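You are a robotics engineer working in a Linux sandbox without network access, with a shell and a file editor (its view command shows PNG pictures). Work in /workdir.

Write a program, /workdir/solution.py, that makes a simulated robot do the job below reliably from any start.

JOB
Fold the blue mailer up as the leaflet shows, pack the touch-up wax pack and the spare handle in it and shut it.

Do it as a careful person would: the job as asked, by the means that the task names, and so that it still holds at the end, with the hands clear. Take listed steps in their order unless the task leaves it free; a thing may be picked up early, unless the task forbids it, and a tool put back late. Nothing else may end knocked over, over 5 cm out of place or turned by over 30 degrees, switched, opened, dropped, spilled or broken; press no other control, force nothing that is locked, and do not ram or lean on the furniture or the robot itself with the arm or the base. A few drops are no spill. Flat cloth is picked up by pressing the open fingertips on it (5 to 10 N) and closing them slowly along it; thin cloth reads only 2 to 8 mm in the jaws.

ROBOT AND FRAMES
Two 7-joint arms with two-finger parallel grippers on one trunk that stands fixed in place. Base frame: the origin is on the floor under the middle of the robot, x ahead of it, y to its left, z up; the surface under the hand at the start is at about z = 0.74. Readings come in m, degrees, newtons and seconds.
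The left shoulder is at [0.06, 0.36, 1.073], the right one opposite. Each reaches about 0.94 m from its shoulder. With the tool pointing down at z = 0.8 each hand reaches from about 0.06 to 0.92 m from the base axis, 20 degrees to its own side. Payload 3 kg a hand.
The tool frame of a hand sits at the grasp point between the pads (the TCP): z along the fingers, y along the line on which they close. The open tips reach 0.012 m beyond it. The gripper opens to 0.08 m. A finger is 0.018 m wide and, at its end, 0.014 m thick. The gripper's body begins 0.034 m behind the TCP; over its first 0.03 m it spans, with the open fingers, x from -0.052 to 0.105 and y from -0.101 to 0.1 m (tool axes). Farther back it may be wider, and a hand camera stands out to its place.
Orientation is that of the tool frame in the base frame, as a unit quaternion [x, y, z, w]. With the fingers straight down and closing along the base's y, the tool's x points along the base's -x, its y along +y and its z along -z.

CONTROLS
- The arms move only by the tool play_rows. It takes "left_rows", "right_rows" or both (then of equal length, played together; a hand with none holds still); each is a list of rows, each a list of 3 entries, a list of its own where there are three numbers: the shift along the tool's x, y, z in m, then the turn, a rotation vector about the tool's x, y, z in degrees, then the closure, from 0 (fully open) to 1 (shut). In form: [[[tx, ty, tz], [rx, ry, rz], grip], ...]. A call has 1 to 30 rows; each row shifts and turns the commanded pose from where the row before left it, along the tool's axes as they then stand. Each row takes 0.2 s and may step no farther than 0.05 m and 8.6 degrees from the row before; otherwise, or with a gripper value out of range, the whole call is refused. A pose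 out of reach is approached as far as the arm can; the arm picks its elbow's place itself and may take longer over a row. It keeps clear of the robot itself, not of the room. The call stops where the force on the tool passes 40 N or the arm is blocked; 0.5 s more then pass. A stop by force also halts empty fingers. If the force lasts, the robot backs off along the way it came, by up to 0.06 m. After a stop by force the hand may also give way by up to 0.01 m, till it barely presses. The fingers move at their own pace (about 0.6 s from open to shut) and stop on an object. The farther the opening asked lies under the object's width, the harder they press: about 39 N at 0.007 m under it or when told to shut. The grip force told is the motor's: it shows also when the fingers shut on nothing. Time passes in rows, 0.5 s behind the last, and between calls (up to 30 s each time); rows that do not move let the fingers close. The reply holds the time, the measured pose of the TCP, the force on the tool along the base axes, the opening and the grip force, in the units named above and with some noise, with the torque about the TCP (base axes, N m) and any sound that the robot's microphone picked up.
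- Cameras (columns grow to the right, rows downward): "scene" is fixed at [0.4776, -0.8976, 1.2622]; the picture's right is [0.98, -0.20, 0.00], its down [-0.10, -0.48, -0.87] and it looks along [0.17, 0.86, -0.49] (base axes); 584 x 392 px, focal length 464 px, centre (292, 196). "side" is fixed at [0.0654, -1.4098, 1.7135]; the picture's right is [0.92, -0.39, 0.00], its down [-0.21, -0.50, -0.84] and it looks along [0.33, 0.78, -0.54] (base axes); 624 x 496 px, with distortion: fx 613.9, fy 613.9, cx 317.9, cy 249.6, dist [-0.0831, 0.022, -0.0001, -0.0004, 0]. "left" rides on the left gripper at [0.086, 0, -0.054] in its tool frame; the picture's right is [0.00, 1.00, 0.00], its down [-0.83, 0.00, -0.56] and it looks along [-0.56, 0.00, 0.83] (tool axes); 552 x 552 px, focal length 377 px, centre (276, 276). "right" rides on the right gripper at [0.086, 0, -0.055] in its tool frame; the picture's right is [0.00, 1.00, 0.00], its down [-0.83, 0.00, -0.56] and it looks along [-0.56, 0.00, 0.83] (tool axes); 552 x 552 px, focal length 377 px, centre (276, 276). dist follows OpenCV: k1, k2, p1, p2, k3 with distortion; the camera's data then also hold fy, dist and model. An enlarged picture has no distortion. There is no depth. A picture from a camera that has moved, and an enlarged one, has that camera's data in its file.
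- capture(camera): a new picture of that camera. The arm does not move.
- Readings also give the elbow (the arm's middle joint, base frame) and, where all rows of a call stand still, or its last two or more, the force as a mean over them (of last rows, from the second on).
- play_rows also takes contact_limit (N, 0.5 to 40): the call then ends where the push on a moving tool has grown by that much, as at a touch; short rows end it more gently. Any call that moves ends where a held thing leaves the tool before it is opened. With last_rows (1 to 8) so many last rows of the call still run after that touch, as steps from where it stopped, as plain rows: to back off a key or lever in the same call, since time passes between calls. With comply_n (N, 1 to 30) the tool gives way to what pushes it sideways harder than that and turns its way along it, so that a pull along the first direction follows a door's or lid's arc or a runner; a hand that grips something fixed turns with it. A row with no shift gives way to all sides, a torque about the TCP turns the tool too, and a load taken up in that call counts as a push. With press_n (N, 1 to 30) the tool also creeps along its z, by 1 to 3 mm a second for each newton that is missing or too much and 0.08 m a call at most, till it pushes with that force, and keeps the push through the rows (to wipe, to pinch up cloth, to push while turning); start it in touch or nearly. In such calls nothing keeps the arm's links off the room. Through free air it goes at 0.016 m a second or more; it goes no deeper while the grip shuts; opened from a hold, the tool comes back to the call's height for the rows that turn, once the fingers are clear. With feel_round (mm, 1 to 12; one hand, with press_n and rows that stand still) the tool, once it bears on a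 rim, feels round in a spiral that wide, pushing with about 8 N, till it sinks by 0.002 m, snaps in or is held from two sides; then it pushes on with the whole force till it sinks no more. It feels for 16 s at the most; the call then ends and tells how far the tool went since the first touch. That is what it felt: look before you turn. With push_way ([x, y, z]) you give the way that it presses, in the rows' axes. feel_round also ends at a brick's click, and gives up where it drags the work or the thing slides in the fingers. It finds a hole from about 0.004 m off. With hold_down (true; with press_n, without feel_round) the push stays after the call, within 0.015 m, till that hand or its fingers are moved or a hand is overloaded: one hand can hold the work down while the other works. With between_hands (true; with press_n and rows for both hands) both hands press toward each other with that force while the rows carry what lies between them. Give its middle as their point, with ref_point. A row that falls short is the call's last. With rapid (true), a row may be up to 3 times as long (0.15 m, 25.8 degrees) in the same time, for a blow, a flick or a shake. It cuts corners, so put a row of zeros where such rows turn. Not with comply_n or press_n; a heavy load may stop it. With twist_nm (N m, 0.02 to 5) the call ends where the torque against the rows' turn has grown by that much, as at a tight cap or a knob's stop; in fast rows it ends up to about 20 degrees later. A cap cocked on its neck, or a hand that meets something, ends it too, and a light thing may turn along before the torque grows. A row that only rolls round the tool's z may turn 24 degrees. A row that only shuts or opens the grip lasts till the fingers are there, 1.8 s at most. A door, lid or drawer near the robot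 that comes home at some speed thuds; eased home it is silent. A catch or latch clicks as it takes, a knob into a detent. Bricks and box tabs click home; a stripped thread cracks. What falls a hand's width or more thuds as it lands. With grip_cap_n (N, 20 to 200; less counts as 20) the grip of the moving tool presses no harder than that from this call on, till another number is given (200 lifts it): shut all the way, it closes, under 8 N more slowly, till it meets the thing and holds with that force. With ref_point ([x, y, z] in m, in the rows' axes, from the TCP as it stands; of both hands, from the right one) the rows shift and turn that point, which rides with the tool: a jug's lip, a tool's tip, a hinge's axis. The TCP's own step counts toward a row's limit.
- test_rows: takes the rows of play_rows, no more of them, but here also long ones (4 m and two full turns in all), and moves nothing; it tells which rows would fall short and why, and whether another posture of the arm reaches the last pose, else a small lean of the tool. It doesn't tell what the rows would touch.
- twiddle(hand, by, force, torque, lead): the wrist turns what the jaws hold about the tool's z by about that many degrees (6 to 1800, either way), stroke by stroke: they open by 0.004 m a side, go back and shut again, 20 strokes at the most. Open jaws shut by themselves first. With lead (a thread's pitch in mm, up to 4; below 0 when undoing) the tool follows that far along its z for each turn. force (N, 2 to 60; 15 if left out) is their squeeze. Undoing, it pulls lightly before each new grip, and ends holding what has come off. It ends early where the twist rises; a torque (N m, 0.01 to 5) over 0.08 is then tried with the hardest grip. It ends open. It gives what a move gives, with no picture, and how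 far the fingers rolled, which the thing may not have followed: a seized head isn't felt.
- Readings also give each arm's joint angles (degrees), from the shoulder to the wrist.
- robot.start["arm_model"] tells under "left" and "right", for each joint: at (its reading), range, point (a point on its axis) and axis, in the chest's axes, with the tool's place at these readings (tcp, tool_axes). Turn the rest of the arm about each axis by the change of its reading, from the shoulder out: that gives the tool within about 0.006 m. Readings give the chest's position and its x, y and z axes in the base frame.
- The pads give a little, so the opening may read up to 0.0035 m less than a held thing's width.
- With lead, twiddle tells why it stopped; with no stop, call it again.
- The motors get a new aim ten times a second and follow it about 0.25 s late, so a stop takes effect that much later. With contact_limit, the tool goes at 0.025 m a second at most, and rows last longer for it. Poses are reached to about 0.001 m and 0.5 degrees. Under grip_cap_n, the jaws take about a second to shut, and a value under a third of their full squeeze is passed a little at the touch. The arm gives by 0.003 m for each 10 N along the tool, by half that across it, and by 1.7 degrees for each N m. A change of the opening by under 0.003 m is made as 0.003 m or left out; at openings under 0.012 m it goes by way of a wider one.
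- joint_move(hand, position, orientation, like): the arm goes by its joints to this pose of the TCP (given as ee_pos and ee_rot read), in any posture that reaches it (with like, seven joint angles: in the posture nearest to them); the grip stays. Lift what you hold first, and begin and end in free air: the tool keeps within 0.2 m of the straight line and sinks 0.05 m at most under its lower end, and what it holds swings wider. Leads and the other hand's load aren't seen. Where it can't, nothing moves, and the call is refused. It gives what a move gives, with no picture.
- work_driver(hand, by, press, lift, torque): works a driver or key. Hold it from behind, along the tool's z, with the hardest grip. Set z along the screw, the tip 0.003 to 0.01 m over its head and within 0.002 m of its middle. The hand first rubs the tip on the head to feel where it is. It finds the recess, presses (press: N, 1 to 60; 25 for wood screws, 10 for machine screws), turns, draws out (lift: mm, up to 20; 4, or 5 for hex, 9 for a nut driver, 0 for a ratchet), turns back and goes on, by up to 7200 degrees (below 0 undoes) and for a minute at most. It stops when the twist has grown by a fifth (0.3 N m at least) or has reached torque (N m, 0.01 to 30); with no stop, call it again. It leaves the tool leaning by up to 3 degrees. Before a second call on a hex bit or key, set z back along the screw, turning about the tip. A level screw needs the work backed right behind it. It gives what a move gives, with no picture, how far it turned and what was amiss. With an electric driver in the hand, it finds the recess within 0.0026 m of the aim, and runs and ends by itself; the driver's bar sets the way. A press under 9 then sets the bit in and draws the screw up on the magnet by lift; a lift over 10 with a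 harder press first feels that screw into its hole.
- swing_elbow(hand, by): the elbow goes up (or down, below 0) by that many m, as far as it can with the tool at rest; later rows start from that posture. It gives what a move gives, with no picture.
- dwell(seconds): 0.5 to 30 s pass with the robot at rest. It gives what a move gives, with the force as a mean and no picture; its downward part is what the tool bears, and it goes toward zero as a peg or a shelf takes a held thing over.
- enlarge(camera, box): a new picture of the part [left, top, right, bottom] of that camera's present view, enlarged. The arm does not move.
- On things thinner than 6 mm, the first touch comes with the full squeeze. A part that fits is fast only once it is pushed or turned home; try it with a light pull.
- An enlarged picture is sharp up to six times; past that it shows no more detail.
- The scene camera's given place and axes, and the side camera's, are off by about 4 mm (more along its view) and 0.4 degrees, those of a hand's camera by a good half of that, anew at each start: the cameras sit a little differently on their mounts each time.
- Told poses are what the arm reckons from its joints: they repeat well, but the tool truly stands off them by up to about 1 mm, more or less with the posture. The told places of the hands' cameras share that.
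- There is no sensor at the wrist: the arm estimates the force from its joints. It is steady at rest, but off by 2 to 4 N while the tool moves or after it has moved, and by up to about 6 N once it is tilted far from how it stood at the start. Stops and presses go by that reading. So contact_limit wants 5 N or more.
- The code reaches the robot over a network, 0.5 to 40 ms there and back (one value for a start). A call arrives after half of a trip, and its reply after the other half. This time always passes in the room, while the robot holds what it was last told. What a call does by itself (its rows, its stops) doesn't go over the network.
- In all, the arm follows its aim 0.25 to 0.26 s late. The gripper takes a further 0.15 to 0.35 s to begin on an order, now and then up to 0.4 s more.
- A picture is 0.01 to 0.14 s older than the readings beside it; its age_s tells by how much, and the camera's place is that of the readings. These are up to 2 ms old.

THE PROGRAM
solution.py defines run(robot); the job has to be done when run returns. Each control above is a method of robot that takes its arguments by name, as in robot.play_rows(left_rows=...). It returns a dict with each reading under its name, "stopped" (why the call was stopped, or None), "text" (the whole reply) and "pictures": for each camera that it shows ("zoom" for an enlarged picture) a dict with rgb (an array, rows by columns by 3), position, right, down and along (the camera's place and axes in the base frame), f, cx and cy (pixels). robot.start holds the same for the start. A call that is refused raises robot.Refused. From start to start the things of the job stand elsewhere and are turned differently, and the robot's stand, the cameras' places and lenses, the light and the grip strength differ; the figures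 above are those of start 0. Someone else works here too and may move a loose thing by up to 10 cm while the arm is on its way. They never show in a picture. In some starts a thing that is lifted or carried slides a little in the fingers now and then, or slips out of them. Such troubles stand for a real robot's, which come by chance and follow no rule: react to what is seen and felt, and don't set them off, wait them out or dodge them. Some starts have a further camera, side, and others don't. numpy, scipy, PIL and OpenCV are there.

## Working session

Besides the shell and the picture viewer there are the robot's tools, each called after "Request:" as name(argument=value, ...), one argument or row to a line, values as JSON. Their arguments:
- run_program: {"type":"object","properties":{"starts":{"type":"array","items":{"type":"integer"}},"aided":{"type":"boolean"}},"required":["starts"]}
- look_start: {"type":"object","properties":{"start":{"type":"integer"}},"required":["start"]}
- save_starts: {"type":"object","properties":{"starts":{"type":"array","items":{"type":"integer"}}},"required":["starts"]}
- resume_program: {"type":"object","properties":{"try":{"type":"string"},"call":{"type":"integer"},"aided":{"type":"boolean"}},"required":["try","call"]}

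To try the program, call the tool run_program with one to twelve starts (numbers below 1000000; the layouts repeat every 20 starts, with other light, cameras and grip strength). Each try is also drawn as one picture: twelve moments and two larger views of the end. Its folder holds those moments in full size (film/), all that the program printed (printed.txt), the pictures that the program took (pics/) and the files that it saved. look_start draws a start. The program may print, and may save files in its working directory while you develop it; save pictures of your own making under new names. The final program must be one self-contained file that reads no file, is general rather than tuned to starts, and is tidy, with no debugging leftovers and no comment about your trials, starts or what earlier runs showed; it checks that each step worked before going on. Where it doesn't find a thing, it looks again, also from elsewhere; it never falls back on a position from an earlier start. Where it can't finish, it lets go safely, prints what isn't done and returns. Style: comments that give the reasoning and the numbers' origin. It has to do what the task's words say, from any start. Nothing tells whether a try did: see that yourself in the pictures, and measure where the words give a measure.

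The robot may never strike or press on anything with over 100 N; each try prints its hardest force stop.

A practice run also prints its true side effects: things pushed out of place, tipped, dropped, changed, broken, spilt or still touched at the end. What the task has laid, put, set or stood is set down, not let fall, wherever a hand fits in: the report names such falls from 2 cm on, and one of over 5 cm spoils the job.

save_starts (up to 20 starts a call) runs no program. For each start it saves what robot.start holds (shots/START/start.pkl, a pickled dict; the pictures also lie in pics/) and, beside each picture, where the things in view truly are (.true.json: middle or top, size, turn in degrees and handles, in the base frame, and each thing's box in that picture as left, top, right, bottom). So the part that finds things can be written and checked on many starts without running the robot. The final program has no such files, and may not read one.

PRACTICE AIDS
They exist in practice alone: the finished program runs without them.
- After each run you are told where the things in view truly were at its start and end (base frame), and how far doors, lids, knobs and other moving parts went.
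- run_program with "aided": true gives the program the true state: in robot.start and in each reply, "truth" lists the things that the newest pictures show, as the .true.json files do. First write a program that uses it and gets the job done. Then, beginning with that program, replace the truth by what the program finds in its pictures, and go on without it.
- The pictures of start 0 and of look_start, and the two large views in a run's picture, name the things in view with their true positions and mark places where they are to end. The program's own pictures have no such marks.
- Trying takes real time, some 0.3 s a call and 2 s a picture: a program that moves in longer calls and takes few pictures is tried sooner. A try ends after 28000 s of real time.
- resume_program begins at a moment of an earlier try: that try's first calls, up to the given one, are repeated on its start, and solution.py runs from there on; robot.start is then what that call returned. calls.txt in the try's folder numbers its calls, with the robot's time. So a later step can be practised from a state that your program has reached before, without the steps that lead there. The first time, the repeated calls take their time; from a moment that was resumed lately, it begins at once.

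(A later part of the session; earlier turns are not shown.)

Request:
run_program(
  starts=[200,201,202,203,204,205,206,207,208,209],
)

```text
start 200: the program ran to its end; ended at 1007 s after 599 calls; force stops 0; side effects: none; picture: runs/078_start200/film.png
truly, at the start (base frame, m): blue mailer middle [0.578, -0.051, 0.741], turned -142.0 degrees; touch-up wax pack middle [0.622, -0.421, 0.749], turned 110.0 degrees; blue mailer inside top [0.581, -0.055, 0.743], turned -142.0 degrees; spare handle middle [0.597, 0.211, 0.749], turned 175.0 degrees; blue mailer right lid wing middle [0.601, -0.248, 0.741], turned to 0.0 degrees (shut 90.0, open 0.0); blue mailer right back ear middle [0.541, -0.187, 0.741], turned to 0.0 degrees (shut 90.0, open 0.0); blue mailer left front ear middle [0.616, 0.084, 0.741], turned to -0.0 degrees (shut 90.0, open 0.0); blue mailer tuck flap middle [0.732, -0.245, 0.741], turned to -0.0 degrees (shut 90.0, open 0.0); blue mailer lid middle [0.682, -0.183, 0.741], turned to -0.0 degrees (shut 90.0, open 0.0); blue mailer front wall middle [0.526, 0.015, 0.741], turned to 0.0 degrees (shut 90.0, open 0.0); blue mailer left outer wall middle [0.675, 0.026, 0.741], turned to -0.0 degrees (shut 90.0, open 0.0); blue mailer right inner wall middle [0.429, -0.17, 0.741], turned to -0.0 degrees (shut 90.0, open 0.0); blue mailer left wall top middle [0.702, 0.047, 0.741], turned to 0.0 degrees (shut 90.0, open 0.0); blue mailer right wall top middle [0.455, -0.15, 0.741], turned to -0.0 degrees (shut 90.0, open 0.0); blue mailer left inner wall middle [0.728, 0.067, 0.741], turned to 0.0 degrees (shut 90.0, open 0.0); blue mailer right outer wall middle [0.481, -0.129, 0.741], turned to -0.0 degrees (shut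 90.0, open 0.0)
truly, at the end (base frame, m): blue mailer middle [0.602, -0.002, 0.741], turned -91.0 degrees; touch-up wax pack middle [0.626, -0.008, 0.752], turned -92.0 degrees; blue mailer inside top [0.606, -0.002, 0.743], turned -91.0 degrees; spare handle middle [0.592, 0.002, 0.752], turned 89.0 degrees; blue mailer left wall top middle [0.603, 0.088, 0.803], turned to 88.5 degrees (shut 90.0, open 0.0); blue mailer right wall top middle [0.6, -0.092, 0.802], turned to 90.8 degrees (shut 90.0, open 0.0); blue mailer left back ear middle [0.633, 0.087, 0.77], turned to 89.5 degrees (shut 90.0, open 0.0); blue mailer right back ear middle [0.63, -0.093, 0.77], turned to 89.5 degrees (shut 90.0, open 0.0); blue mailer left lid wing middle [0.604, 0.079, 0.778], turned to 92.0 degrees (shut 90.0, open 0.0); blue mailer right lid wing middle [0.602, -0.083, 0.778], turned to 93.3 degrees (shut 90.0, open 0.0); blue mailer left outer wall middle [0.603, 0.091, 0.772], turned to 89.5 degrees (shut 90.0, open 0.0); blue mailer right outer wall middle [0.6, -0.096, 0.772], turned to 89.5 degrees (shut 90.0, open 0.0); blue mailer left inner wall middle [0.603, 0.084, 0.773], turned to 90.9 degrees (shut 90.0, open 0.0); blue mailer right inner wall middle [0.601, -0.089, 0.772], turned to 88.5 degrees (shut 90.0, open 0.0); blue mailer left front ear middle [0.573, 0.088, 0.771], turned to 89.5 degrees (shut 90.0, open 0.0); blue mailer right front ear middle [0.57, -0.092, 0.771], turned to 89.5 degrees (shut 90.0, open 0.0)
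truly, parts that move: blue mailer right lid wing turns from 90 (shut) to 0 (open) degrees: 0 at the start, -0.2 to 162.4 on the way, 93.3 at the end; blue mailer right back ear turns from 90 (shut) to 0 (open) degrees: 0 at the start, -29 to 153.5 on the way, 89.5 at the end; blue mailer left front ear turns from 90 (shut) to 0 (open) degrees: -0 at the start, -1.6 to 151.4 on the way, 89.5 at the end; blue mailer tuck flap turns from 90 (shut) to 0 (open) degrees: -0 at the start, -0.3 to 116.1 on the way, 88.3 at the end; blue mailer lid turns from 90 (shut) to 0 (open) degrees: -0 at the start, -107 to 91.3 on the way, 91.3 at the end; blue mailer front wall turns from 90 (shut) to 0 (open) degrees: 0 at the start, 0 to 135.2 on the way, 89.2 at the end; blue mailer left outer wall turns from 90 (shut) to 0 (open) degrees: -0 at the start, -0 to 90.4 on the way, 89.5 at the end; blue mailer right inner wall turns from 90 (shut) to 0 (open) degrees: -0 at the start, -0 to 99 on the way, 88.5 at the end
The mailer is folded, packed and shut.

start 201: the program ran to its end; ended at 1005 s after 611 calls; force stops 0; side effects: none; picture: runs/078_start201/film.png
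truly, at the start (base frame, m): blue mailer middle [0.618, 0.028, 0.741], turned -172.0 degrees; touch-up wax pack middle [0.531, -0.268, 0.749], turned -47.0 degrees; blue mailer inside top [0.618, 0.025, 0.743], turned -172.0 degrees; spare handle middle [0.684, 0.35, 0.749], turned 131.0 degrees; blue mailer tuck flap middle [0.654, -0.216, 0.741], turned to -0.0 degrees (shut 90.0, open 0.0); blue mailer lid middle [0.643, -0.137, 0.741], turned to -0.0 degrees (shut 90.0, open 0.0); blue mailer right lid wing middle [0.539, -0.153, 0.741], turned to 0.0 degrees (shut 90.0, open 0.0); blue mailer left lid wing middle [0.746, -0.122, 0.741], turned to 0.0 degrees (shut 90.0, open 0.0); blue mailer right front ear middle [0.493, 0.094, 0.741], turned to -0.0 degrees (shut 90.0, open 0.0); blue mailer front wall middle [0.606, 0.112, 0.741], turned to 0.0 degrees (shut 90.0, open 0.0); blue mailer back wall middle [0.63, -0.055, 0.741], turned to -0.0 degrees (shut 90.0, open 0.0); blue mailer right back ear middle [0.518, -0.07, 0.741], turned to 0.0 degrees (shut 90.0, open 0.0); blue mailer right outer wall middle [0.495, 0.01, 0.741], turned to -0.0 degrees (shut 90.0, open 0.0); blue mailer left back ear middle [0.743, -0.037, 0.741], turned to 0.0 degrees (shut 90.0, open 0.0); blue mailer right wall top middle [0.462, 0.005, 0.741], turned to -0.0 degrees (shut 90.0, open 0.0); blue mailer left front ear middle [0.718, 0.127, 0.741], turned to -0.0 degrees (shut 90.0, open 0.0)
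truly, at the end (base frame, m): blue mailer middle [0.605, 0.0, 0.741], turned -89.0 degrees; touch-up wax pack middle [0.62, -0.003, 0.752], turned 91.0 degrees; blue mailer inside top [0.609, 0.0, 0.743], turned -89.0 degrees; spare handle middle [0.585, 0.002, 0.76], turned 94.0 degrees; blue mailer right wall top middle [0.606, -0.09, 0.803], turned to 88.8 degrees (shut 90.0, open 0.0); blue mailer left wall top middle [0.603, 0.09, 0.803], turned to 89.0 degrees (shut 90.0, open 0.0); blue mailer right back ear middle [0.636, -0.09, 0.77], turned to 89.5 degrees (shut 90.0, open 0.0); blue mailer left back ear middle [0.633, 0.091, 0.77], turned to 89.5 degrees (shut 90.0, open 0.0); blue mailer right lid wing middle [0.607, -0.08, 0.778], turned to 94.1 degrees (shut 90.0, open 0.0); blue mailer left lid wing middle [0.604, 0.082, 0.778], turned to 90.0 degrees (shut 90.0, open 0.0); blue mailer right outer wall middle [0.606, -0.094, 0.772], turned to 89.5 degrees (shut 90.0, open 0.0); blue mailer right inner wall middle [0.606, -0.086, 0.773], turned to 90.6 degrees (shut 90.0, open 0.0); blue mailer left outer wall middle [0.603, 0.094, 0.772], turned to 89.5 degrees (shut 90.0, open 0.0); blue mailer left inner wall middle [0.604, 0.086, 0.773], turned to 90.3 degrees (shut 90.0, open 0.0); blue mailer right front ear middle [0.575, -0.091, 0.771], turned to 89.5 degrees (shut 90.0, open 0.0); blue mailer lid middle [0.605, 0.0, 0.8], turned to 91.3 degrees (shut 90.0, open 0.0)
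truly, parts that move: blue mailer tuck flap turns from 90 (shut) to 0 (open) degrees: -0 at the start, -2.2 to 117.7 on the way, 88.3 at the end; blue mailer lid turns from 90 (shut) to 0 (open) degrees: -0 at the start, -105.7 to 91.3 on the way, 91.3 at the end; blue mailer right lid wing turns from 90 (shut) to 0 (open) degrees: 0 at the start, -0.1 to 163.8 on the way, 94.1 at the end; blue mailer left lid wing turns from 90 (shut) to 0 (open) degrees: 0 at the start, -0.3 to 156.5 on the way, 90 at the end; blue mailer right front ear turns from 90 (shut) to 0 (open) degrees: -0 at the start, -0 to 155.1 on the way, 89.5 at the end; blue mailer front wall turns from 90 (shut) to 0 (open) degrees: 0 at the start, 0 to 133.7 on the way, 89.2 at the end; blue mailer back wall turns from 90 (shut) to 0 (open) degrees: -0 at the start, -0 to 148.7 on the way, 91.2 at the end; blue mailer right back ear turns from 90 (shut) to 0 (open) degrees: 0 at the start, -28.8 to 156.6 on the way, 89.5 at the end
The mailer is folded, packed and shut.

start 202: the program ran to its end; ended at 1054 s after 634 calls; force stops 0; side effects: none; picture: runs/078_start202/film.png
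truly, at the start (base frame, m): blue mailer middle [0.614, 0.023, 0.741], turned -56.0 degrees; touch-up wax pack middle [0.643, -0.27, 0.749], turned -83.0 degrees; blue mailer inside top [0.618, 0.025, 0.743], turned -56.0 degrees; spare handle middle [0.814, 0.302, 0.749], turned -153.0 degrees; blue mailer right inner wall middle [0.721, -0.135, 0.741], turned to 0.0 degrees (shut 90.0, open 0.0); blue mailer right front ear middle [0.609, -0.118, 0.741], turned to -0.0 degrees (shut 90.0, open 0.0); blue mailer right wall top middle [0.703, -0.108, 0.741], turned to 0.0 degrees (shut 90.0, open 0.0); blue mailer right outer wall middle [0.684, -0.08, 0.741], turned to -0.0 degrees (shut 90.0, open 0.0); blue mailer right back ear middle [0.747, -0.025, 0.741], turned to 0.0 degrees (shut 90.0, open 0.0); blue mailer front wall middle [0.544, -0.024, 0.741], turned to 0.0 degrees (shut 90.0, open 0.0); blue mailer left inner wall middle [0.507, 0.182, 0.741], turned to 0.0 degrees (shut 90.0, open 0.0); blue mailer left back ear middle [0.62, 0.164, 0.741], turned to 0.0 degrees (shut 90.0, open 0.0); blue mailer left wall top middle [0.526, 0.154, 0.741], turned to 0.0 degrees (shut 90.0, open 0.0); blue mailer left lid wing middle [0.695, 0.204, 0.741], turned to 0.0 degrees (shut 90.0, open 0.0); blue mailer left outer wall middle [0.545, 0.126, 0.741], turned to -0.0 degrees (shut 90.0, open 0.0); blue mailer back wall middle [0.684, 0.071, 0.741], turned to -0.0 degrees (shut 90.0, open 0.0)
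truly, at the end (base frame, m): blue mailer middle [0.644, -0.004, 0.741], turned -90.0 degrees; touch-up wax pack middle [0.67, -0.005, 0.752], turned 90.0 degrees; blue mailer inside top [0.648, -0.004, 0.743], turned -90.0 degrees; spare handle middle [0.634, -0.001, 0.752], turned 91.0 degrees; blue mailer right wall top middle [0.643, -0.094, 0.803], turned to 88.9 degrees (shut 90.0, open 0.0); blue mailer left wall top middle [0.644, 0.087, 0.803], turned to 89.5 degrees (shut 90.0, open 0.0); blue mailer right back ear middle [0.673, -0.094, 0.77], turned to 89.5 degrees (shut 90.0, open 0.0); blue mailer left back ear middle [0.674, 0.086, 0.77], turned to 89.5 degrees (shut 90.0, open 0.0); blue mailer right lid wing middle [0.644, -0.085, 0.778], turned to 92.5 degrees (shut 90.0, open 0.0); blue mailer left lid wing middle [0.645, 0.078, 0.778], turned to 92.1 degrees (shut 90.0, open 0.0); blue mailer right outer wall middle [0.643, -0.097, 0.772], turned to 89.5 degrees (shut 90.0, open 0.0); blue mailer left outer wall middle [0.644, 0.09, 0.772], turned to 89.5 degrees (shut 90.0, open 0.0); blue mailer right inner wall middle [0.643, -0.09, 0.773], turned to 90.5 degrees (shut 90.0, open 0.0); blue mailer left inner wall middle [0.644, 0.083, 0.773], turned to 89.9 degrees (shut 90.0, open 0.0); blue mailer left front ear middle [0.613, 0.087, 0.771], turned to 89.5 degrees (shut 90.0, open 0.0); blue mailer right front ear middle [0.613, -0.094, 0.771], turned to 89.5 degrees (shut 90.0, open 0.0)
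truly, parts that move: blue mailer right inner wall turns from 90 (shut) to 0 (open) degrees: 0 at the start, 0 to 107 on the way, 90.5 at the end; blue mailer right front ear turns from 90 (shut) to 0 (open) degrees: -0 at the start, -0 to 151 on the way, 89.5 at the end; blue mailer right wall top turns from 90 (shut) to 0 (open) degrees: 0 at the start, 0 to 98.8 on the way, 88.9 at the end; blue mailer right outer wall turns from 90 (shut) to 0 (open) degrees: -0 at the start, -0 to 90.4 on the way, 89.5 at the end; blue mailer right back ear turns from 90 (shut) to 0 (open) degrees: 0 at the start, -27.1 to 154 on the way, 89.5 at the end; blue mailer front wall turns from 90 (shut) to 0 (open) degrees: 0 at the start, 0 to 134 on the way, 89.2 at the end; blue mailer left inner wall turns from 90 (shut) to 0 (open) degrees: 0 at the start, 0 to 105.9 on the way, 89.9 at the end; blue mailer left back ear turns from 90 (shut) to 0 (open) degrees: 0 at the start, -27.1 to 154.5 on the way, 89.5 at the end
setting the handle aside: stopped in row 9 (left hand): the held thing left the tool; the commanded pose is now the measured one
The mailer is folded, packed and shut.

start 203: the program ran to its end; ended at 1007 s after 583 calls; force stops 0; side effects: none; picture: runs/078_start203/film.png
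truly, at the start (base frame, m): blue mailer middle [0.641, -0.166, 0.741], turned 132.0 degrees; touch-up wax pack middle [0.522, -0.474, 0.749], turned 132.0 degrees; blue mailer inside top [0.638, -0.169, 0.743], turned 132.0 degrees; spare handle middle [0.646, 0.173, 0.749], turned 1.0 degrees; blue mailer right inner wall middle [0.513, -0.024, 0.741], turned to 0.0 degrees (shut 90.0, open 0.0); blue mailer right wall top middle [0.535, -0.049, 0.741], turned to 0.0 degrees (shut 90.0, open 0.0); blue mailer tuck flap middle [0.459, -0.332, 0.741], turned to -0.0 degrees (shut 90.0, open 0.0); blue mailer right outer wall middle [0.558, -0.074, 0.741], turned to -0.0 degrees (shut 90.0, open 0.0); blue mailer right front ear middle [0.627, -0.026, 0.741], turned to -0.0 degrees (shut 90.0, open 0.0); blue mailer lid middle [0.517, -0.279, 0.741], turned to -0.0 degrees (shut 90.0, open 0.0); blue mailer right back ear middle [0.503, -0.138, 0.741], turned to 0.0 degrees (shut 90.0, open 0.0); blue mailer right lid wing middle [0.447, -0.201, 0.741], turned to 0.0 degrees (shut 90.0, open 0.0); blue mailer left lid wing middle [0.587, -0.356, 0.741], turned to 0.0 degrees (shut 90.0, open 0.0); blue mailer back wall middle [0.579, -0.223, 0.741], turned to -0.0 degrees (shut 90.0, open 0.0); blue mailer left back ear middle [0.656, -0.306, 0.741], turned to 0.0 degrees (shut 90.0, open 0.0); blue mailer front wall middle [0.704, -0.11, 0.741], turned to 0.0 degrees (shut 90.0, open 0.0)
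truly, at the end (base frame, m): blue mailer middle [0.604, -0.003, 0.741], turned -90.0 degrees; touch-up wax pack middle [0.631, -0.008, 0.752], turned -93.0 degrees; blue mailer inside top [0.608, -0.003, 0.743], turned -90.0 degrees; spare handle middle [0.595, -0.001, 0.752], turned 90.0 degrees; blue mailer right wall top middle [0.605, -0.094, 0.803], turned to 88.6 degrees (shut 90.0, open 0.0); blue mailer left wall top middle [0.604, 0.087, 0.803], turned to 88.7 degrees (shut 90.0, open 0.0); blue mailer right back ear middle [0.634, -0.093, 0.77], turned to 89.5 degrees (shut 90.0, open 0.0); blue mailer left back ear middle [0.633, 0.087, 0.77], turned to 89.5 degrees (shut 90.0, open 0.0); blue mailer right lid wing middle [0.606, -0.085, 0.778], turned to 91.7 degrees (shut 90.0, open 0.0); blue mailer right outer wall middle [0.605, -0.097, 0.772], turned to 89.5 degrees (shut 90.0, open 0.0); blue mailer left lid wing middle [0.605, 0.079, 0.778], turned to 89.9 degrees (shut 90.0, open 0.0); blue mailer right inner wall middle [0.605, -0.09, 0.773], turned to 90.7 degrees (shut 90.0, open 0.0); blue mailer left outer wall middle [0.603, 0.09, 0.772], turned to 89.5 degrees (shut 90.0, open 0.0); blue mailer left inner wall middle [0.604, 0.083, 0.773], turned to 90.6 degrees (shut 90.0, open 0.0); blue mailer right front ear middle [0.574, -0.094, 0.771], turned to 89.5 degrees (shut 90.0, open 0.0); blue mailer lid middle [0.604, -0.003, 0.8], turned to 91.3 degrees (shut 90.0, open 0.0)
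truly, parts that move: blue mailer right inner wall turns from 90 (shut) to 0 (open) degrees: 0 at the start, 0 to 105.3 on the way, 90.7 at the end; blue mailer right wall top turns from 90 (shut) to 0 (open) degrees: 0 at the start, -0.2 to 98.6 on the way, 88.6 at the end; blue mailer tuck flap turns from 90 (shut) to 0 (open) degrees: -0 at the start, -1.4 to 116.6 on the way, 88.3 at the end; blue mailer right outer wall turns from 90 (shut) to 0 (open) degrees: -0 at the start, -0.3 to 90.4 on the way, 89.5 at the end; blue mailer right front ear turns from 90 (shut) to 0 (open) degrees: -0 at the start, -0 to 150.1 on the way, 89.5 at the end; blue mailer lid turns from 90 (shut) to 0 (open) degrees: -0 at the start, -105.9 to 91.3 on the way, 91.3 at the end; blue mailer right back ear turns from 90 (shut) to 0 (open) degrees: 0 at the start, -30.2 to 154.5 on the way, 89.5 at the end; blue mailer right lid wing turns from 90 (shut) to 0 (open) degrees: 0 at the start, -0.4 to 159.6 on the way, 91.7 at the end
The mailer is folded, packed and shut.

start 204: the program ran to its end; ended at 1067 s after 650 calls; force stops 0; side effects: none; picture: runs/078_start204/film.png
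truly, at the start (base frame, m): blue mailer middle [0.612, -0.032, 0.741], turned -85.0 degrees; touch-up wax pack middle [0.696, -0.341, 0.749], turned 76.0 degrees; blue mailer inside top [0.616, -0.032, 0.743], turned -85.0 degrees; spare handle middle [0.811, 0.152, 0.749], turned -1.0 degrees; blue mailer left inner wall middle [0.597, 0.158, 0.741], turned to 0.0 degrees (shut 90.0, open 0.0); blue mailer left wall top middle [0.599, 0.125, 0.741], turned to 0.0 degrees (shut 90.0, open 0.0); blue mailer left outer wall middle [0.602, 0.092, 0.741], turned to -0.0 degrees (shut 90.0, open 0.0); blue mailer left back ear middle [0.686, 0.088, 0.741], turned to 0.0 degrees (shut 90.0, open 0.0); blue mailer left front ear middle [0.52, 0.074, 0.741], turned to -0.0 degrees (shut 90.0, open 0.0); blue mailer right front ear middle [0.539, -0.152, 0.741], turned to -0.0 degrees (shut 90.0, open 0.0); blue mailer right wall top middle [0.625, -0.189, 0.741], turned to 0.0 degrees (shut 90.0, open 0.0); blue mailer right inner wall middle [0.628, -0.223, 0.741], turned to 0.0 degrees (shut 90.0, open 0.0); blue mailer right outer wall middle [0.622, -0.156, 0.741], turned to -0.0 degrees (shut 90.0, open 0.0); blue mailer left lid wing middle [0.771, 0.086, 0.741], turned to 0.0 degrees (shut 90.0, open 0.0); blue mailer front wall middle [0.528, -0.039, 0.741], turned to 0.0 degrees (shut 90.0, open 0.0); blue mailer right back ear middle [0.704, -0.139, 0.741], turned to 0.0 degrees (shut 90.0, open 0.0)
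truly, at the end (base frame, m): blue mailer middle [0.598, -0.005, 0.741], turned -90.0 degrees; touch-up wax pack middle [0.624, -0.008, 0.752], turned 87.0 degrees; blue mailer inside top [0.602, -0.005, 0.743], turned -90.0 degrees; spare handle middle [0.589, -0.003, 0.752], turned 87.0 degrees; blue mailer right wall top middle [0.598, -0.095, 0.803], turned to 88.3 degrees (shut 90.0, open 0.0); blue mailer left wall top middle [0.599, 0.085, 0.803], turned to 89.0 degrees (shut 90.0, open 0.0); blue mailer right back ear middle [0.628, -0.095, 0.77], turned to 89.5 degrees (shut 90.0, open 0.0); blue mailer left back ear middle [0.628, 0.085, 0.77], turned to 89.5 degrees (shut 90.0, open 0.0); blue mailer right lid wing middle [0.599, -0.085, 0.778], turned to 94.0 degrees (shut 90.0, open 0.0); blue mailer left lid wing middle [0.6, 0.077, 0.778], turned to 90.9 degrees (shut 90.0, open 0.0); blue mailer right outer wall middle [0.598, -0.098, 0.772], turned to 89.5 degrees (shut 90.0, open 0.0); blue mailer left outer wall middle [0.599, 0.089, 0.772], turned to 89.5 degrees (shut 90.0, open 0.0); blue mailer right inner wall middle [0.598, -0.091, 0.773], turned to 91.0 degrees (shut 90.0, open 0.0); blue mailer left inner wall middle [0.599, 0.082, 0.773], turned to 90.3 degrees (shut 90.0, open 0.0); blue mailer right front ear middle [0.567, -0.095, 0.771], turned to 89.5 degrees (shut 90.0, open 0.0); blue mailer left front ear middle [0.568, 0.086, 0.771], turned to 89.5 degrees (shut 90.0, open 0.0)
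truly, parts that move: blue mailer left inner wall turns from 90 (shut) to 0 (open) degrees: 0 at the start, 0 to 103.8 on the way, 90.3 at the end; blue mailer left wall top turns from 90 (shut) to 0 (open) degrees: 0 at the start, -0.1 to 98.2 on the way, 89 at the end; blue mailer left outer wall turns from 90 (shut) to 0 (open) degrees: -0 at the start, -1 to 90.4 on the way, 89.5 at the end; blue mailer left back ear turns from 90 (shut) to 0 (open) degrees: 0 at the start, -27 to 149.7 on the way, 89.5 at the end; blue mailer left front ear turns from 90 (shut) to 0 (open) degrees: -0 at the start, -0 to 154.8 on the way, 89.5 at the end; blue mailer right front ear turns from 90 (shut) to 0 (open) degrees: -0 at the start, -0.3 to 152.8 on the way, 89.5 at the end; blue mailer right wall top turns from 90 (shut) to 0 (open) degrees: 0 at the start, 0 to 96.4 on the way, 88.3 at the end; blue mailer right inner wall turns from 90 (shut) to 0 (open) degrees: 0 at the start, 0 to 107.5 on the way, 91 at the end
The mailer is folded, packed and shut.

start 205: the program ran to its end; ended at 1273 s after 820 calls; force stops 1, the hardest at 41 N; side effects: none; picture: runs/078_start205/film.png
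truly, at the start (base frame, m): blue mailer middle [0.592, -0.147, 0.741], turned -66.0 degrees; touch-up wax pack middle [0.54, -0.447, 0.749], turned -150.0 degrees; blue mailer inside top [0.596, -0.146, 0.743], turned -66.0 degrees; spare handle middle [0.711, 0.24, 0.749], turned -163.0 degrees; blue mailer right front ear middle [0.562, -0.285, 0.741], turned to -0.0 degrees (shut 90.0, open 0.0); blue mailer front wall middle [0.515, -0.181, 0.741], turned to 0.0 degrees (shut 90.0, open 0.0); blue mailer right outer wall middle [0.643, -0.261, 0.741], turned to -0.0 degrees (shut 90.0, open 0.0); blue mailer right wall top middle [0.656, -0.292, 0.741], turned to 0.0 degrees (shut 90.0, open 0.0); blue mailer right inner wall middle [0.67, -0.322, 0.741], turned to 0.0 degrees (shut 90.0, open 0.0); blue mailer left inner wall middle [0.515, 0.027, 0.741], turned to 0.0 degrees (shut 90.0, open 0.0); blue mailer left front ear middle [0.47, -0.077, 0.741], turned to -0.0 degrees (shut 90.0, open 0.0); blue mailer left wall top middle [0.528, -0.003, 0.741], turned to 0.0 degrees (shut 90.0, open 0.0); blue mailer left outer wall middle [0.542, -0.034, 0.741], turned to -0.0 degrees (shut 90.0, open 0.0); blue mailer right back ear middle [0.714, -0.217, 0.741], turned to 0.0 degrees (shut 90.0, open 0.0); blue mailer left back ear middle [0.622, -0.01, 0.741], turned to 0.0 degrees (shut 90.0, open 0.0); blue mailer back wall middle [0.67, -0.113, 0.741], turned to -0.0 degrees (shut 90.0, open 0.0)
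truly, at the end (base frame, m): blue mailer middle [0.495, 0.016, 0.741], turned -149.0 degrees; touch-up wax pack middle [0.495, -0.019, 0.752], turned -150.0 degrees; blue mailer inside top [0.497, 0.013, 0.743], turned -149.0 degrees; spare handle middle [0.595, 0.039, 0.789], turned -4.0 degrees; blue mailer left lid wing middle [0.585, 0.027, 0.857], turned to 90.1 degrees (shut 90.0, open 0.0); blue mailer tuck flap middle [0.519, -0.022, 0.925], turned to 54.3 degrees (shut 90.0, open 0.0); blue mailer left wall top middle [0.572, 0.063, 0.802], turned to 93.0 degrees (shut 90.0, open 0.0); blue mailer lid middle [0.526, -0.034, 0.855], turned to -5.8 degrees (shut 90.0, open 0.0); blue mailer right lid wing middle [0.445, -0.058, 0.857], turned to 90.4 degrees (shut 90.0, open 0.0); blue mailer left outer wall middle [0.575, 0.065, 0.772], turned to 89.6 degrees (shut 90.0, open 0.0); blue mailer left inner wall middle [0.569, 0.061, 0.772], turned to 86.3 degrees (shut 90.0, open 0.0); blue mailer left back ear middle [0.588, 0.038, 0.771], turned to 89.5 degrees (shut 90.0, open 0.0); blue mailer left front ear middle [0.556, 0.089, 0.771], turned to 89.5 degrees (shut 90.0, open 0.0); blue mailer back wall middle [0.523, -0.03, 0.772], turned to 89.9 degrees (shut 90.0, open 0.0); blue mailer right wall top middle [0.418, -0.031, 0.803], turned to 89.0 degrees (shut 90.0, open 0.0); blue mailer front wall middle [0.467, 0.063, 0.772], turned to 89.6 degrees (shut 90.0, open 0.0)
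truly, parts that move: blue mailer right front ear turns from 90 (shut) to 0 (open) degrees: -0 at the start, -0.2 to 152.6 on the way, 89.5 at the end; blue mailer front wall turns from 90 (shut) to 0 (open) degrees: 0 at the start, 0 to 134.3 on the way, 89.6 at the end; blue mailer right outer wall turns from 90 (shut) to 0 (open) degrees: -0 at the start, -0 to 90.4 on the way, 89.5 at the end; blue mailer right wall top turns from 90 (shut) to 0 (open) degrees: 0 at the start, 0 to 96.2 on the way, 89 at the end; blue mailer right inner wall turns from 90 (shut) to 0 (open) degrees: 0 at the start, 0 to 106.8 on the way, 90.3 at the end; blue mailer left inner wall turns from 90 (shut) to 0 (open) degrees: 0 at the start, 0 to 102.6 on the way, 86.3 at the end; blue mailer left front ear turns from 90 (shut) to 0 (open) degrees: -0 at the start, -0.2 to 147.3 on the way, 89.5 at the end; blue mailer left wall top turns from 90 (shut) to 0 (open) degrees: 0 at the start, -0.1 to 98.9 on the way, 93 at the end
packing the handle: stopped in row 8 (left hand): the held thing left the tool; the commanded pose is now the measured one
packing the handle: stopped in row 5 (left hand): the force on the tool changed by as much as was asked; the commanded pose now lies on the row's line, as far along as the tool got
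packing the handle: stopped in row 16 (left hand): the held thing left the tool; the commanded pose is now the measured one
shutting the lid: nothing was felt under the hand
shutting the lid: stopped in row 9 (right hand): the force on the tool passed its limit at 41 N (the readings are from after the stop); the commanded pose is now the measured one
shutting the lid: the right hand fell short of its aim
shutting the lid: stopped in row 5 (left hand): the force on the tool changed by as much as was asked; the commanded pose now lies on the row's line, as far along as the tool got
shutting the lid: the right hand fell short of its aim
Not done: shutting the lid

start 206: the program ran to its end; ended at 1060 s after 652 calls; force stops 0; side effects: none; picture: runs/078_start206/film.png
truly, at the start (base frame, m): blue mailer middle [0.582, 0.053, 0.741], turned -140.0 degrees; touch-up wax pack middle [0.666, -0.348, 0.749], turned 30.0 degrees; blue mailer inside top [0.585, 0.05, 0.743], turned -140.0 degrees; spare handle middle [0.74, 0.389, 0.749], turned 68.0 degrees; blue mailer right lid wing middle [0.611, -0.143, 0.741], turned to 0.0 degrees (shut 90.0, open 0.0); blue mailer front wall middle [0.528, 0.117, 0.741], turned to 0.0 degrees (shut 90.0, open 0.0); blue mailer left front ear middle [0.616, 0.19, 0.741], turned to -0.0 degrees (shut 90.0, open 0.0); blue mailer tuck flap middle [0.741, -0.136, 0.741], turned to -0.0 degrees (shut 90.0, open 0.0); blue mailer right front ear middle [0.442, 0.043, 0.741], turned to -0.0 degrees (shut 90.0, open 0.0); blue mailer right back ear middle [0.549, -0.084, 0.741], turned to 0.0 degrees (shut 90.0, open 0.0); blue mailer lid middle [0.69, -0.075, 0.741], turned to -0.0 degrees (shut 90.0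, open 0.0); blue mailer left outer wall middle [0.677, 0.133, 0.741], turned to -0.0 degrees (shut 90.0, open 0.0); blue mailer right outer wall middle [0.488, -0.027, 0.741], turned to -0.0 degrees (shut 90.0, open 0.0); blue mailer back wall middle [0.637, -0.012, 0.741], turned to -0.0 degrees (shut 90.0, open 0.0); blue mailer left wall top middle [0.703, 0.155, 0.741], turned to 0.0 degrees (shut 90.0, open 0.0); blue mailer right wall top middle [0.462, -0.049, 0.741], turned to -0.0 degrees (shut 90.0, open 0.0)
truly, at the end (base frame, m): blue mailer middle [0.601, 0.001, 0.741], turned -89.0 degrees; touch-up wax pack middle [0.627, -0.003, 0.752], turned 90.0 degrees; blue mailer inside top [0.605, 0.001, 0.743], turned -89.0 degrees; spare handle middle [0.592, 0.003, 0.752], turned 90.0 degrees; blue mailer right wall top middle [0.602, -0.09, 0.803], turned to 88.1 degrees (shut 90.0, open 0.0); blue mailer left wall top middle [0.599, 0.091, 0.803], turned to 88.4 degrees (shut 90.0, open 0.0); blue mailer right back ear middle [0.632, -0.089, 0.77], turned to 89.5 degrees (shut 90.0, open 0.0); blue mailer left back ear middle [0.629, 0.091, 0.77], turned to 89.5 degrees (shut 90.0, open 0.0); blue mailer right lid wing middle [0.603, -0.08, 0.778], turned to 92.4 degrees (shut 90.0, open 0.0); blue mailer right outer wall middle [0.602, -0.093, 0.772], turned to 89.5 degrees (shut 90.0, open 0.0); blue mailer left lid wing middle [0.6, 0.082, 0.778], turned to 92.3 degrees (shut 90.0, open 0.0); blue mailer right inner wall middle [0.602, -0.086, 0.773], turned to 91.3 degrees (shut 90.0, open 0.0); blue mailer left outer wall middle [0.599, 0.094, 0.772], turned to 89.5 degrees (shut 90.0, open 0.0); blue mailer left inner wall middle [0.599, 0.087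, 0.773], turned to 91.0 degrees (shut 90.0, open 0.0); blue mailer right front ear middle [0.572, -0.09, 0.771], turned to 89.5 degrees (shut 90.0, open 0.0); blue mailer lid middle [0.601, 0.001, 0.8], turned to 91.3 degrees (shut 90.0, open 0.0)
truly, parts that move: blue mailer right lid wing turns from 90 (shut) to 0 (open) degrees: 0 at the start, -0.1 to 161.1 on the way, 92.4 at the end; blue mailer front wall turns from 90 (shut) to 0 (open) degrees: 0 at the start, 0 to 133 on the way, 89.2 at the end; blue mailer left front ear turns from 90 (shut) to 0 (open) degrees: -0 at the start, -0 to 153.3 on the way, 89.5 at the end; blue mailer tuck flap turns from 90 (shut) to 0 (open) degrees: -0 at the start, -3.9 to 119 on the way, 88.3 at the end; blue mailer right front ear turns from 90 (shut) to 0 (open) degrees: -0 at the start, -0 to 152.9 on the way, 89.5 at the end; blue mailer right back ear turns from 90 (shut) to 0 (open) degrees: 0 at the start, -27.9 to 154.8 on the way, 89.5 at the end; blue mailer lid turns from 90 (shut) to 0 (open) degrees: -0 at the start, -105.1 to 91.3 on the way, 91.3 at the end; blue mailer left outer wall turns from 90 (shut) to 0 (open) degrees: -0 at the start, -0 to 90.4 on the way, 89.5 at the end
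packing the handle: stopped in row 9 (left hand): the held thing left the tool; the commanded pose is now the measured one
The mailer is folded, packed and shut.

start 207: the program ran to its end; ended at 1005 s after 595 calls; force stops 0; side effects: none; picture: runs/078_start207/film.png
truly, at the start (base frame, m): blue mailer middle [0.685, 0.013, 0.741], turned 139.0 degrees; touch-up wax pack middle [0.832, -0.311, 0.749], turned 129.0 degrees; blue mailer inside top [0.682, 0.01, 0.743], turned 139.0 degrees; spare handle middle [0.539, 0.306, 0.749], turned 25.0 degrees; blue mailer right inner wall middle [0.541, 0.139, 0.741], turned to 0.0 degrees (shut 90.0, open 0.0); blue mailer right wall top middle [0.566, 0.117, 0.741], turned to 0.0 degrees (shut 90.0, open 0.0); blue mailer right front ear middle [0.654, 0.15, 0.741], turned to -0.0 degrees (shut 90.0, open 0.0); blue mailer right outer wall middle [0.592, 0.095, 0.741], turned to -0.0 degrees (shut 90.0, open 0.0); blue mailer tuck flap middle [0.522, -0.173, 0.741], turned to -0.0 degrees (shut 90.0, open 0.0); blue mailer left lid wing middle [0.653, -0.182, 0.741], turned to 0.0 degrees (shut 90.0, open 0.0); blue mailer lid middle [0.574, -0.113, 0.741], turned to -0.0 degrees (shut 90.0, open 0.0); blue mailer right back ear middle [0.545, 0.025, 0.741], turned to 0.0 degrees (shut 90.0, open 0.0); blue mailer front wall middle [0.74, 0.076, 0.741], turned to 0.0 degrees (shut 90.0, open 0.0); blue mailer left back ear middle [0.716, -0.125, 0.741], turned to 0.0 degrees (shut 90.0, open 0.0); blue mailer right lid wing middle [0.496, -0.045, 0.741], turned to 0.0 degrees (shut 90.0, open 0.0); blue mailer back wall middle [0.629, -0.051, 0.741], turned to -0.0 degrees (shut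 90.0, open 0.0)
truly, at the end (base frame, m): blue mailer middle [0.601, -0.002, 0.741], turned -90.0 degrees; touch-up wax pack middle [0.626, -0.005, 0.752], turned -91.0 degrees; blue mailer inside top [0.605, -0.002, 0.743], turned -90.0 degrees; spare handle middle [0.591, 0.001, 0.752], turned 89.0 degrees; blue mailer right wall top middle [0.6, -0.093, 0.803], turned to 88.2 degrees (shut 90.0, open 0.0); blue mailer left wall top middle [0.601, 0.088, 0.803], turned to 89.2 degrees (shut 90.0, open 0.0); blue mailer right back ear middle [0.63, -0.093, 0.77], turned to 89.5 degrees (shut 90.0, open 0.0); blue mailer left back ear middle [0.631, 0.088, 0.77], turned to 89.5 degrees (shut 90.0, open 0.0); blue mailer right lid wing middle [0.601, -0.083, 0.778], turned to 93.3 degrees (shut 90.0, open 0.0); blue mailer left lid wing middle [0.602, 0.079, 0.778], turned to 92.2 degrees (shut 90.0, open 0.0); blue mailer right outer wall middle [0.6, -0.096, 0.772], turned to 89.5 degrees (shut 90.0, open 0.0); blue mailer left outer wall middle [0.601, 0.091, 0.772], turned to 89.5 degrees (shut 90.0, open 0.0); blue mailer right inner wall middle [0.6, -0.089, 0.773], turned to 91.2 degrees (shut 90.0, open 0.0); blue mailer left inner wall middle [0.601, 0.084, 0.773], turned to 90.1 degrees (shut 90.0, open 0.0); blue mailer right front ear middle [0.57, -0.092, 0.771], turned to 89.5 degrees (shut 90.0, open 0.0); blue mailer left front ear middle [0.57, 0.088, 0.771], turned to 89.5 degrees (shut 90.0, open 0.0)
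truly, parts that move: blue mailer right inner wall turns from 90 (shut) to 0 (open) degrees: 0 at the start, 0 to 110.6 on the way, 91.2 at the end; blue mailer right wall top turns from 90 (shut) to 0 (open) degrees: 0 at the start, -0.2 to 97.9 on the way, 88.2 at the end; blue mailer right front ear turns from 90 (shut) to 0 (open) degrees: -0 at the start, -0.4 to 152.7 on the way, 89.5 at the end; blue mailer right outer wall turns from 90 (shut) to 0 (open) degrees: -0 at the start, -0.5 to 90.4 on the way, 89.5 at the end; blue mailer tuck flap turns from 90 (shut) to 0 (open) degrees: -0 at the start, -2.4 to 117.3 on the way, 88.3 at the end; blue mailer left lid wing turns from 90 (shut) to 0 (open) degrees: 0 at the start, -0.2 to 160.6 on the way, 92.2 at the end; blue mailer lid turns from 90 (shut) to 0 (open) degrees: -0 at the start, -106.1 to 91.3 on the way, 91.3 at the end; blue mailer right back ear turns from 90 (shut) to 0 (open) degrees: 0 at the start, -28.5 to 154.2 on the way, 89.5 at the end
The mailer is folded, packed and shut.

start 208: the program ran to its end; ended at 166 s after 120 calls; force stops 0; side effects: none; picture: runs/078_start208/film.png
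truly, at the start (base frame, m): blue mailer middle [0.679, 0.167, 0.741], turned 136.0 degrees; touch-up wax pack middle [0.68, -0.315, 0.749], turned 66.0 degrees; blue mailer inside top [0.677, 0.164, 0.743], turned 136.0 degrees; spare handle middle [0.838, 0.312, 0.749], turned -75.0 degrees; blue mailer right inner wall middle [0.542, 0.3, 0.741], turned to 0.0 degrees (shut 90.0, open 0.0); blue mailer right wall top middle [0.566, 0.277, 0.741], turned to 0.0 degrees (shut 90.0, open 0.0); blue mailer right front ear middle [0.656, 0.306, 0.741], turned to -0.0 degrees (shut 90.0, open 0.0); blue mailer right outer wall middle [0.59, 0.253, 0.741], turned to -0.0 degrees (shut 90.0, open 0.0); blue mailer right back ear middle [0.54, 0.187, 0.741], turned to 0.0 degrees (shut 90.0, open 0.0); blue mailer front wall middle [0.738, 0.227, 0.741], turned to 0.0 degrees (shut 90.0, open 0.0); blue mailer tuck flap middle [0.508, -0.01, 0.741], turned to -0.0 degrees (shut 90.0, open 0.0); blue mailer right lid wing middle [0.488, 0.119, 0.741], turned to -0.0 degrees (shut 90.0, open 0.0); blue mailer back wall middle [0.62, 0.106, 0.741], turned to -0.0 degrees (shut 90.0, open 0.0); blue mailer left lid wing middle [0.637, -0.026, 0.741], turned to 0.0 degrees (shut 90.0, open 0.0); blue mailer lid middle [0.563, 0.047, 0.741], turned to -0.0 degrees (shut 90.0, open 0.0); blue mailer left back ear middle [0.703, 0.028, 0.741], turned to 0.0 degrees (shut 90.0, open 0.0)
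truly, at the end (base frame, m): blue mailer middle [0.679, 0.167, 0.741], turned 136.0 degrees; touch-up wax pack middle [0.68, -0.315, 0.749], turned 66.0 degrees; blue mailer inside top [0.677, 0.164, 0.743], turned 136.0 degrees; spare handle middle [0.838, 0.312, 0.749], turned -75.0 degrees; blue mailer front wall middle [0.738, 0.227, 0.741], turned to 0.0 degrees (shut 90.0, open 0.0); blue mailer right front ear middle [0.656, 0.306, 0.741], turned to -0.0 degrees (shut 90.0, open 0.0); blue mailer left lid wing middle [0.637, -0.026, 0.741], turned to 0.0 degrees (shut 90.0, open 0.0); blue mailer left back ear middle [0.703, 0.028, 0.741], turned to 0.0 degrees (shut 90.0, open 0.0); blue mailer right outer wall middle [0.59, 0.253, 0.741], turned to -0.0 degrees (shut 90.0, open 0.0); blue mailer left front ear middle [0.819, 0.148, 0.741], turned to -0.0 degrees (shut 90.0, open 0.0); blue mailer back wall middle [0.62, 0.106, 0.741], turned to -0.0 degrees (shut 90.0, open 0.0); blue mailer left outer wall middle [0.768, 0.081, 0.741], turned to -0.0 degrees (shut 90.0, open 0.0); blue mailer right wall top middle [0.566, 0.277, 0.741], turned to 0.0 degrees (shut 90.0, open 0.0); blue mailer left inner wall middle [0.816, 0.034, 0.741], turned to 0.0 degrees (shut 90.0, open 0.0); blue mailer left wall top middle [0.793, 0.057, 0.741], turned to 0.0 degrees (shut 90.0, open 0.0); blue mailer right back ear middle [0.54, 0.187, 0.741], turned to 0.0 degrees (shut 90.0, open 0.0)
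truly, parts that move: blue mailer right inner wall turns from 90 (shut) to 0 (open) degrees: 0 at the start, 0 to 0 on the way, 0 at the end; blue mailer right wall top turns from 90 (shut) to 0 (open) degrees: 0 at the start, 0 to 0 on the way, 0 at the end; blue mailer right front ear turns from 90 (shut) to 0 (open) degrees: -0 at the start, -0 to -0 on the way, -0 at the end; blue mailer right outer wall turns from 90 (shut) to 0 (open) degrees: -0 at the start, -0 to -0 on the way, -0 at the end; blue mailer right back ear turns from 90 (shut) to 0 (open) degrees: 0 at the start, 0 to 0 on the way, 0 at the end; blue mailer front wall turns from 90 (shut) to 0 (open) degrees: 0 at the start, 0 to 0 on the way, 0 at the end; blue mailer tuck flap turns from 90 (shut) to 0 (open) degrees: -0 at the start, -0 to -0 on the way, -0 at the end; blue mailer right lid wing turns from 90 (shut) to 0 (open) degrees: -0 at the start, -0 to -0 on the way, -0 at the end
finding the blank: the table's edge is not in view
finding the blank: the table's edge is not in view
finding the blank: the table's edge is not in view
finding the blank: the table's edge is not in view
finding the blank: the table's edge is not in view
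Not done: finding the blank, setting the wax pack aside, setting the handle aside, folding the front wall, starting the back wall, folding the back wall, turning the box to the robot, folding the left front ear, folding the left back ear, folding the right front ear, folding the right back ear, raising the right side wall, rolling the right side wall in, raising the left side wall, rolling the left side wall in, folding the left wing, folding the right wing, folding the tuck flap, packing the wax pack, packing the handle, shutting the lid

start 209: the program ran to its end; ended at 1137 s after 700 calls; force stops 0; side effects: none; picture: runs/078_start209/film.png
truly, at the start (base frame, m): blue mailer middle [0.667, -0.207, 0.741], turned 26.0 degrees; touch-up wax pack middle [0.681, -0.496, 0.749], turned -21.0 degrees; blue mailer inside top [0.666, -0.203, 0.743], turned 26.0 degrees; spare handle middle [0.691, 0.175, 0.749], turned 66.0 degrees; blue mailer left inner wall middle [0.496, -0.291, 0.741], turned to -0.0 degrees (shut 90.0, open 0.0); blue mailer left wall top middle [0.526, -0.277, 0.741], turned to -0.0 degrees (shut 90.0, open 0.0); blue mailer left front ear middle [0.602, -0.332, 0.741], turned to -0.0 degrees (shut 90.0, open 0.0); blue mailer left outer wall middle [0.556, -0.262, 0.741], turned to -0.0 degrees (shut 90.0, open 0.0); blue mailer left back ear middle [0.529, -0.183, 0.741], turned to 0.0 degrees (shut 90.0, open 0.0); blue mailer front wall middle [0.704, -0.282, 0.741], turned to 0.0 degrees (shut 90.0, open 0.0); blue mailer left lid wing middle [0.5, -0.102, 0.741], turned to 0.0 degrees (shut 90.0, open 0.0); blue mailer back wall middle [0.63, -0.131, 0.741], turned to -0.0 degrees (shut 90.0, open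 0.0)
truly, at the end (base frame, m): blue mailer middle [0.681, -0.004, 0.741], turned -86.0 degrees; touch-up wax pack middle [0.694, -0.005, 0.752], turned 90.0 degrees; blue mailer inside top [0.685, -0.003, 0.743], turned -86.0 degrees; spare handle middle [0.653, -0.002, 0.752], turned 91.0 degrees; blue mailer right wall top middle [0.687, -0.094, 0.803], turned to 90.4 degrees (shut 90.0, open 0.0); blue mailer left wall top middle [0.675, 0.086, 0.803], turned to 88.2 degrees (shut 90.0, open 0.0); blue mailer right back ear middle [0.717, -0.091, 0.77], turned to 89.5 degrees (shut 90.0, open 0.0); blue mailer left back ear middle [0.704, 0.088, 0.77], turned to 89.5 degrees (shut 90.0, open 0.0); blue mailer right lid wing middle [0.688, -0.084, 0.778], turned to 94.3 degrees (shut 90.0, open 0.0); blue mailer right outer wall middle [0.687, -0.097, 0.772], turned to 89.5 degrees (shut 90.0, open 0.0); blue mailer right inner wall middle [0.687, -0.09, 0.772], turned to 89.0 degrees (shut 90.0, open 0.0); blue mailer left lid wing middle [0.677, 0.079, 0.778], turned to 89.0 degrees (shut 90.0, open 0.0); blue mailer left outer wall middle [0.675, 0.09, 0.772], turned to 89.5 degrees (shut 90.0, open 0.0); blue mailer left inner wall middle [0.675, 0.083, 0.773], turned to 91.1 degrees (shut 90.0, open 0.0); blue mailer right front ear middle [0.657, -0.096, 0.771], turned to 89.5 degrees (shut 90.0, open 0.0); blue mailer lid middle [0.682, -0.004, 0.8], turned to 91.5 degrees (shut 90.0, open 0.0)
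truly, parts that move: blue mailer left inner wall turns from 90 (shut) to 0 (open) degrees: -0 at the start, -0 to 109.2 on the way, 91.1 at the end; blue mailer left wall top turns from 90 (shut) to 0 (open) degrees: -0 at the start, -0.1 to 99.4 on the way, 88.2 at the end; blue mailer left front ear turns from 90 (shut) to 0 (open) degrees: -0 at the start, -0.1 to 149.8 on the way, 89.5 at the end; blue mailer left outer wall turns from 90 (shut) to 0 (open) degrees: -0 at the start, -1.3 to 90.4 on the way, 89.5 at the end; blue mailer left back ear turns from 90 (shut) to 0 (open) degrees: 0 at the start, -25.2 to 146.6 on the way, 89.5 at the end; blue mailer front wall turns from 90 (shut) to 0 (open) degrees: 0 at the start, 0 to 134.1 on the way, 89.5 at the end; blue mailer left lid wing turns from 90 (shut) to 0 (open) degrees: 0 at the start, 0 to 152.2 on the way, 89 at the end; blue mailer back wall turns from 90 (shut) to 0 (open) degrees: -0 at the start, -0 to 147.1 on the way, 90.9 at the end
shutting the lid: it stands at 45 degrees only
shutting the lid: it stands at 48 degrees only
The mailer is folded, packed and shut.
```

```bash
cd /workdir; ls runs/078_start208 runs/078_start208/pics | head -50; cat p.py; cat off.py | head -60; cat runs/078_start208/pics/*.json | head -c 900
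```

```text
runs/078_start208:
calls.txt
film
film.png
pics
printed.txt
solution.py

runs/078_start208/pics:
000_left.json
000_left.png
000_right.json
000_right.png
000_scene.json
000_scene.png
000_side.json
000_side.png
007_left.json
007_left.png
009_right.json
009_right.png
017_left.json
017_left.png
019_right.json
019_right.png
027_left.json
027_left.png
029_right.json
029_right.png
036_left.json
036_left.png
038_right.json
038_right.png
045_left.json
045_left.png
047_right.json
047_right.png
053_left.json
053_left.png
056_right.json
056_right.png
065_left.json
065_left.png
067_right.json
067_right.png
075_left.json
075_left.png
077_right.json
077_right.png
085_left.json
#!/usr/bin/env python3
"""p.py cols w RUN:k ... raw hand pictures by shot number"""
from off import *
ims=[]
for a in sys.argv[3:]:
    r,k=a.split(':'); fs=[f for f in sorted(glob.glob(rundir(r)+'/pics/*.png'),key=lambda f:int(os.path.basename(f).split('_')[0])) if '/000_' not in f and f[-8:-4] in('left','ight')]
    im=cv2.imread(fs[int(k)]); cv2.putText(im,a,(4,22),0,0.8,(0,255,255),2); ims.append(im)
tile(ims,int(sys.argv[1]),int(sys.argv[2]))
"""offline access to the src modules (development only)"""
import glob,json,pickle,time,os,sys
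for f in sorted(glob.glob('/workdir/src/[1-8]_*.py')): exec(compile(open(f).read(),f,'exec'))
np.set_printoptions(precision=1,suppress=True,linewidth=200)
def things(i):
    T={}
    for f in glob.glob('/workdir/shots/%d/pics/*.true.json'%i):
        t=json.load(open(f))
        for x in (t if isinstance(t,list) else t['things']): T[x['name']]=x
    return T
def draw(view,mailer=None,k=1):
    im=np.clip(view.rgb[:,:,::-1],0,255).astype(np.uint8).copy(); im[view.open==0]//=2
    if k!=1: im=cv2.resize(im,None,fx=k,fy=k,interpolation=cv2.INTER_CUBIC)
    if mailer:
        e=visible_edges(mailer,view); o=edge_offsets(view,e,4)
        for p,d,ol in zip(e.pixel,o,e.outline):
            cv2.circle(im,tuple(np.round(((p+.5)*k-.5)*8).astype(int).tolist()),9,((0,255,0) if ol else (255,255,0)) if abs(d)<1.5 else (0,0,255),-1,cv2.LINE_AA,3)
    return im
def tile(ims,cols,w=None,out='/workdir/view/a.png'):
    if w: ims=[cv2.resize(i,(w,w*i.shape[0]//i.shape[1]),interpolation=cv2.INTER_AREA) for i in ims]
    ims=list(ims)
    while len(ims)%cols: ims.append(ims[0]*0)
    cv2.imwrite(out,np.vstack([np.hstack(ims[i:i+cols]) for i in range(0,len(ims),cols)]))
def rundir(r=None):
    if r is None or r=='-': return sorted(glob.glob('/workdir/runs/*'))[-1]
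    a=str(r).split('_'); return sorted(glob.glob('/workdir/runs/%03d_%s'%(int(a[0]),'start'+a[1] if len(a)>1 else '*')))[0]
def shots(r=None):
    d=rundir(r); S=pickle.load(open(d+'/shots.pkl','rb'))
    fs=[f for f in sorted(glob.glob(d+'/pics/*.png'),key=lambda f:int(os.path.basename(f).split('_')[0])) if '/000_' not in f and f[-8:-4] in('left','ight')]
    for s,f in zip(S,fs[len(fs)-len(S):]): s['file']=f
    return S
def view(s,error=None):
    r=dict(s['reading']); h=s['h']; r['pictures']={h:dict(r['pictures'][h],rgb=cv2.imread(s['file'])[:,:,::-1].copy())}
    return View(h,r,s['error'] if error is None else error)
def model(t): return t and Mailer(Frame(*t[:3]),t[3])
Frame.__repr__=lambda f:'(%.1f %.1f %.1f)'%(f.c[0],f.c[1],f.yaw)
def true_frame(T):
    m=T['blue mailer']; A=[(0,0)]; B=[m['centre'][:2]]
    for n,q in (('front wall',(0,-54)),('back wall',(0,54)),('right outer wall',(93.2,0)),('left outer wall',(-93.2,0))):
        if n in T and abs(T[n]['t']-m['t'])<0.5: A.append(q); B.append(T[n]['pivot'][:2])
    A=np.array(A,float); B=np.array(B)*1000; a=A-A.mean(0); b=B-B.mean(0); yaw=m['yaw']
    if len(A)>2: yaw+=np.clip(wrap(np.degrees(np.arctan2((a[:,0]*b[:,1]-a[:,1]*b[:,0]).sum(),(a*b).sum()))-yaw),-0.5,0.5)
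    return Frame(*(B-A@rz(yaw)[:2,:2].T).mean(0),yaw)
{"position": [0.4887, 0.3586, 1.0575], "right": [-0.002, 1.0, 0.0009], "down": [0.8273, 0.0011, 0.5618], "along": [0.5618, 0.0018, -0.8273], "f": 376.8, "cx": 276.0, "cy": 276.0, "age_s": 0.05}{"position": [0.4339, -0.1122, 1.1363], "right": [0.0007, 1.0, 0.0018], "down": [0.8261, -0.0015, 0.5635], "along": [0.5635, 0.0011, -0.8261], "f": 376.8, "cx": 276.0, "cy": 276.0, "age_s": 0.022}{"position": [0.2949, 0.7323, 1.0568], "right": [-0.8503, -0.5263, 0.0], "down": [-0.1292, 0.2088, -0.9694], "along": [0.5102, -0.8243, -0.2456], "f": 525.9, "cx": 292.0, "cy": 196.0, "age_s": 0.018}{"position": [0.6136, 0.9922, 1.6062], "right": [-0.99, -0.1408, 0.0], "down": [-0.0868, 0.6101, -0.7876], "along": [0.1109, -0.7797, -0.6162], "f": 613.9, "cx": 317.9, "cy": 249.6, "fy": 613.9, "dist": [-0.0831, 0.022, -0.0001, -0.0004, 0], "model": "radial", "age_s": 0.019}{"position": [0.4995, 0.3401, 1.1899
```

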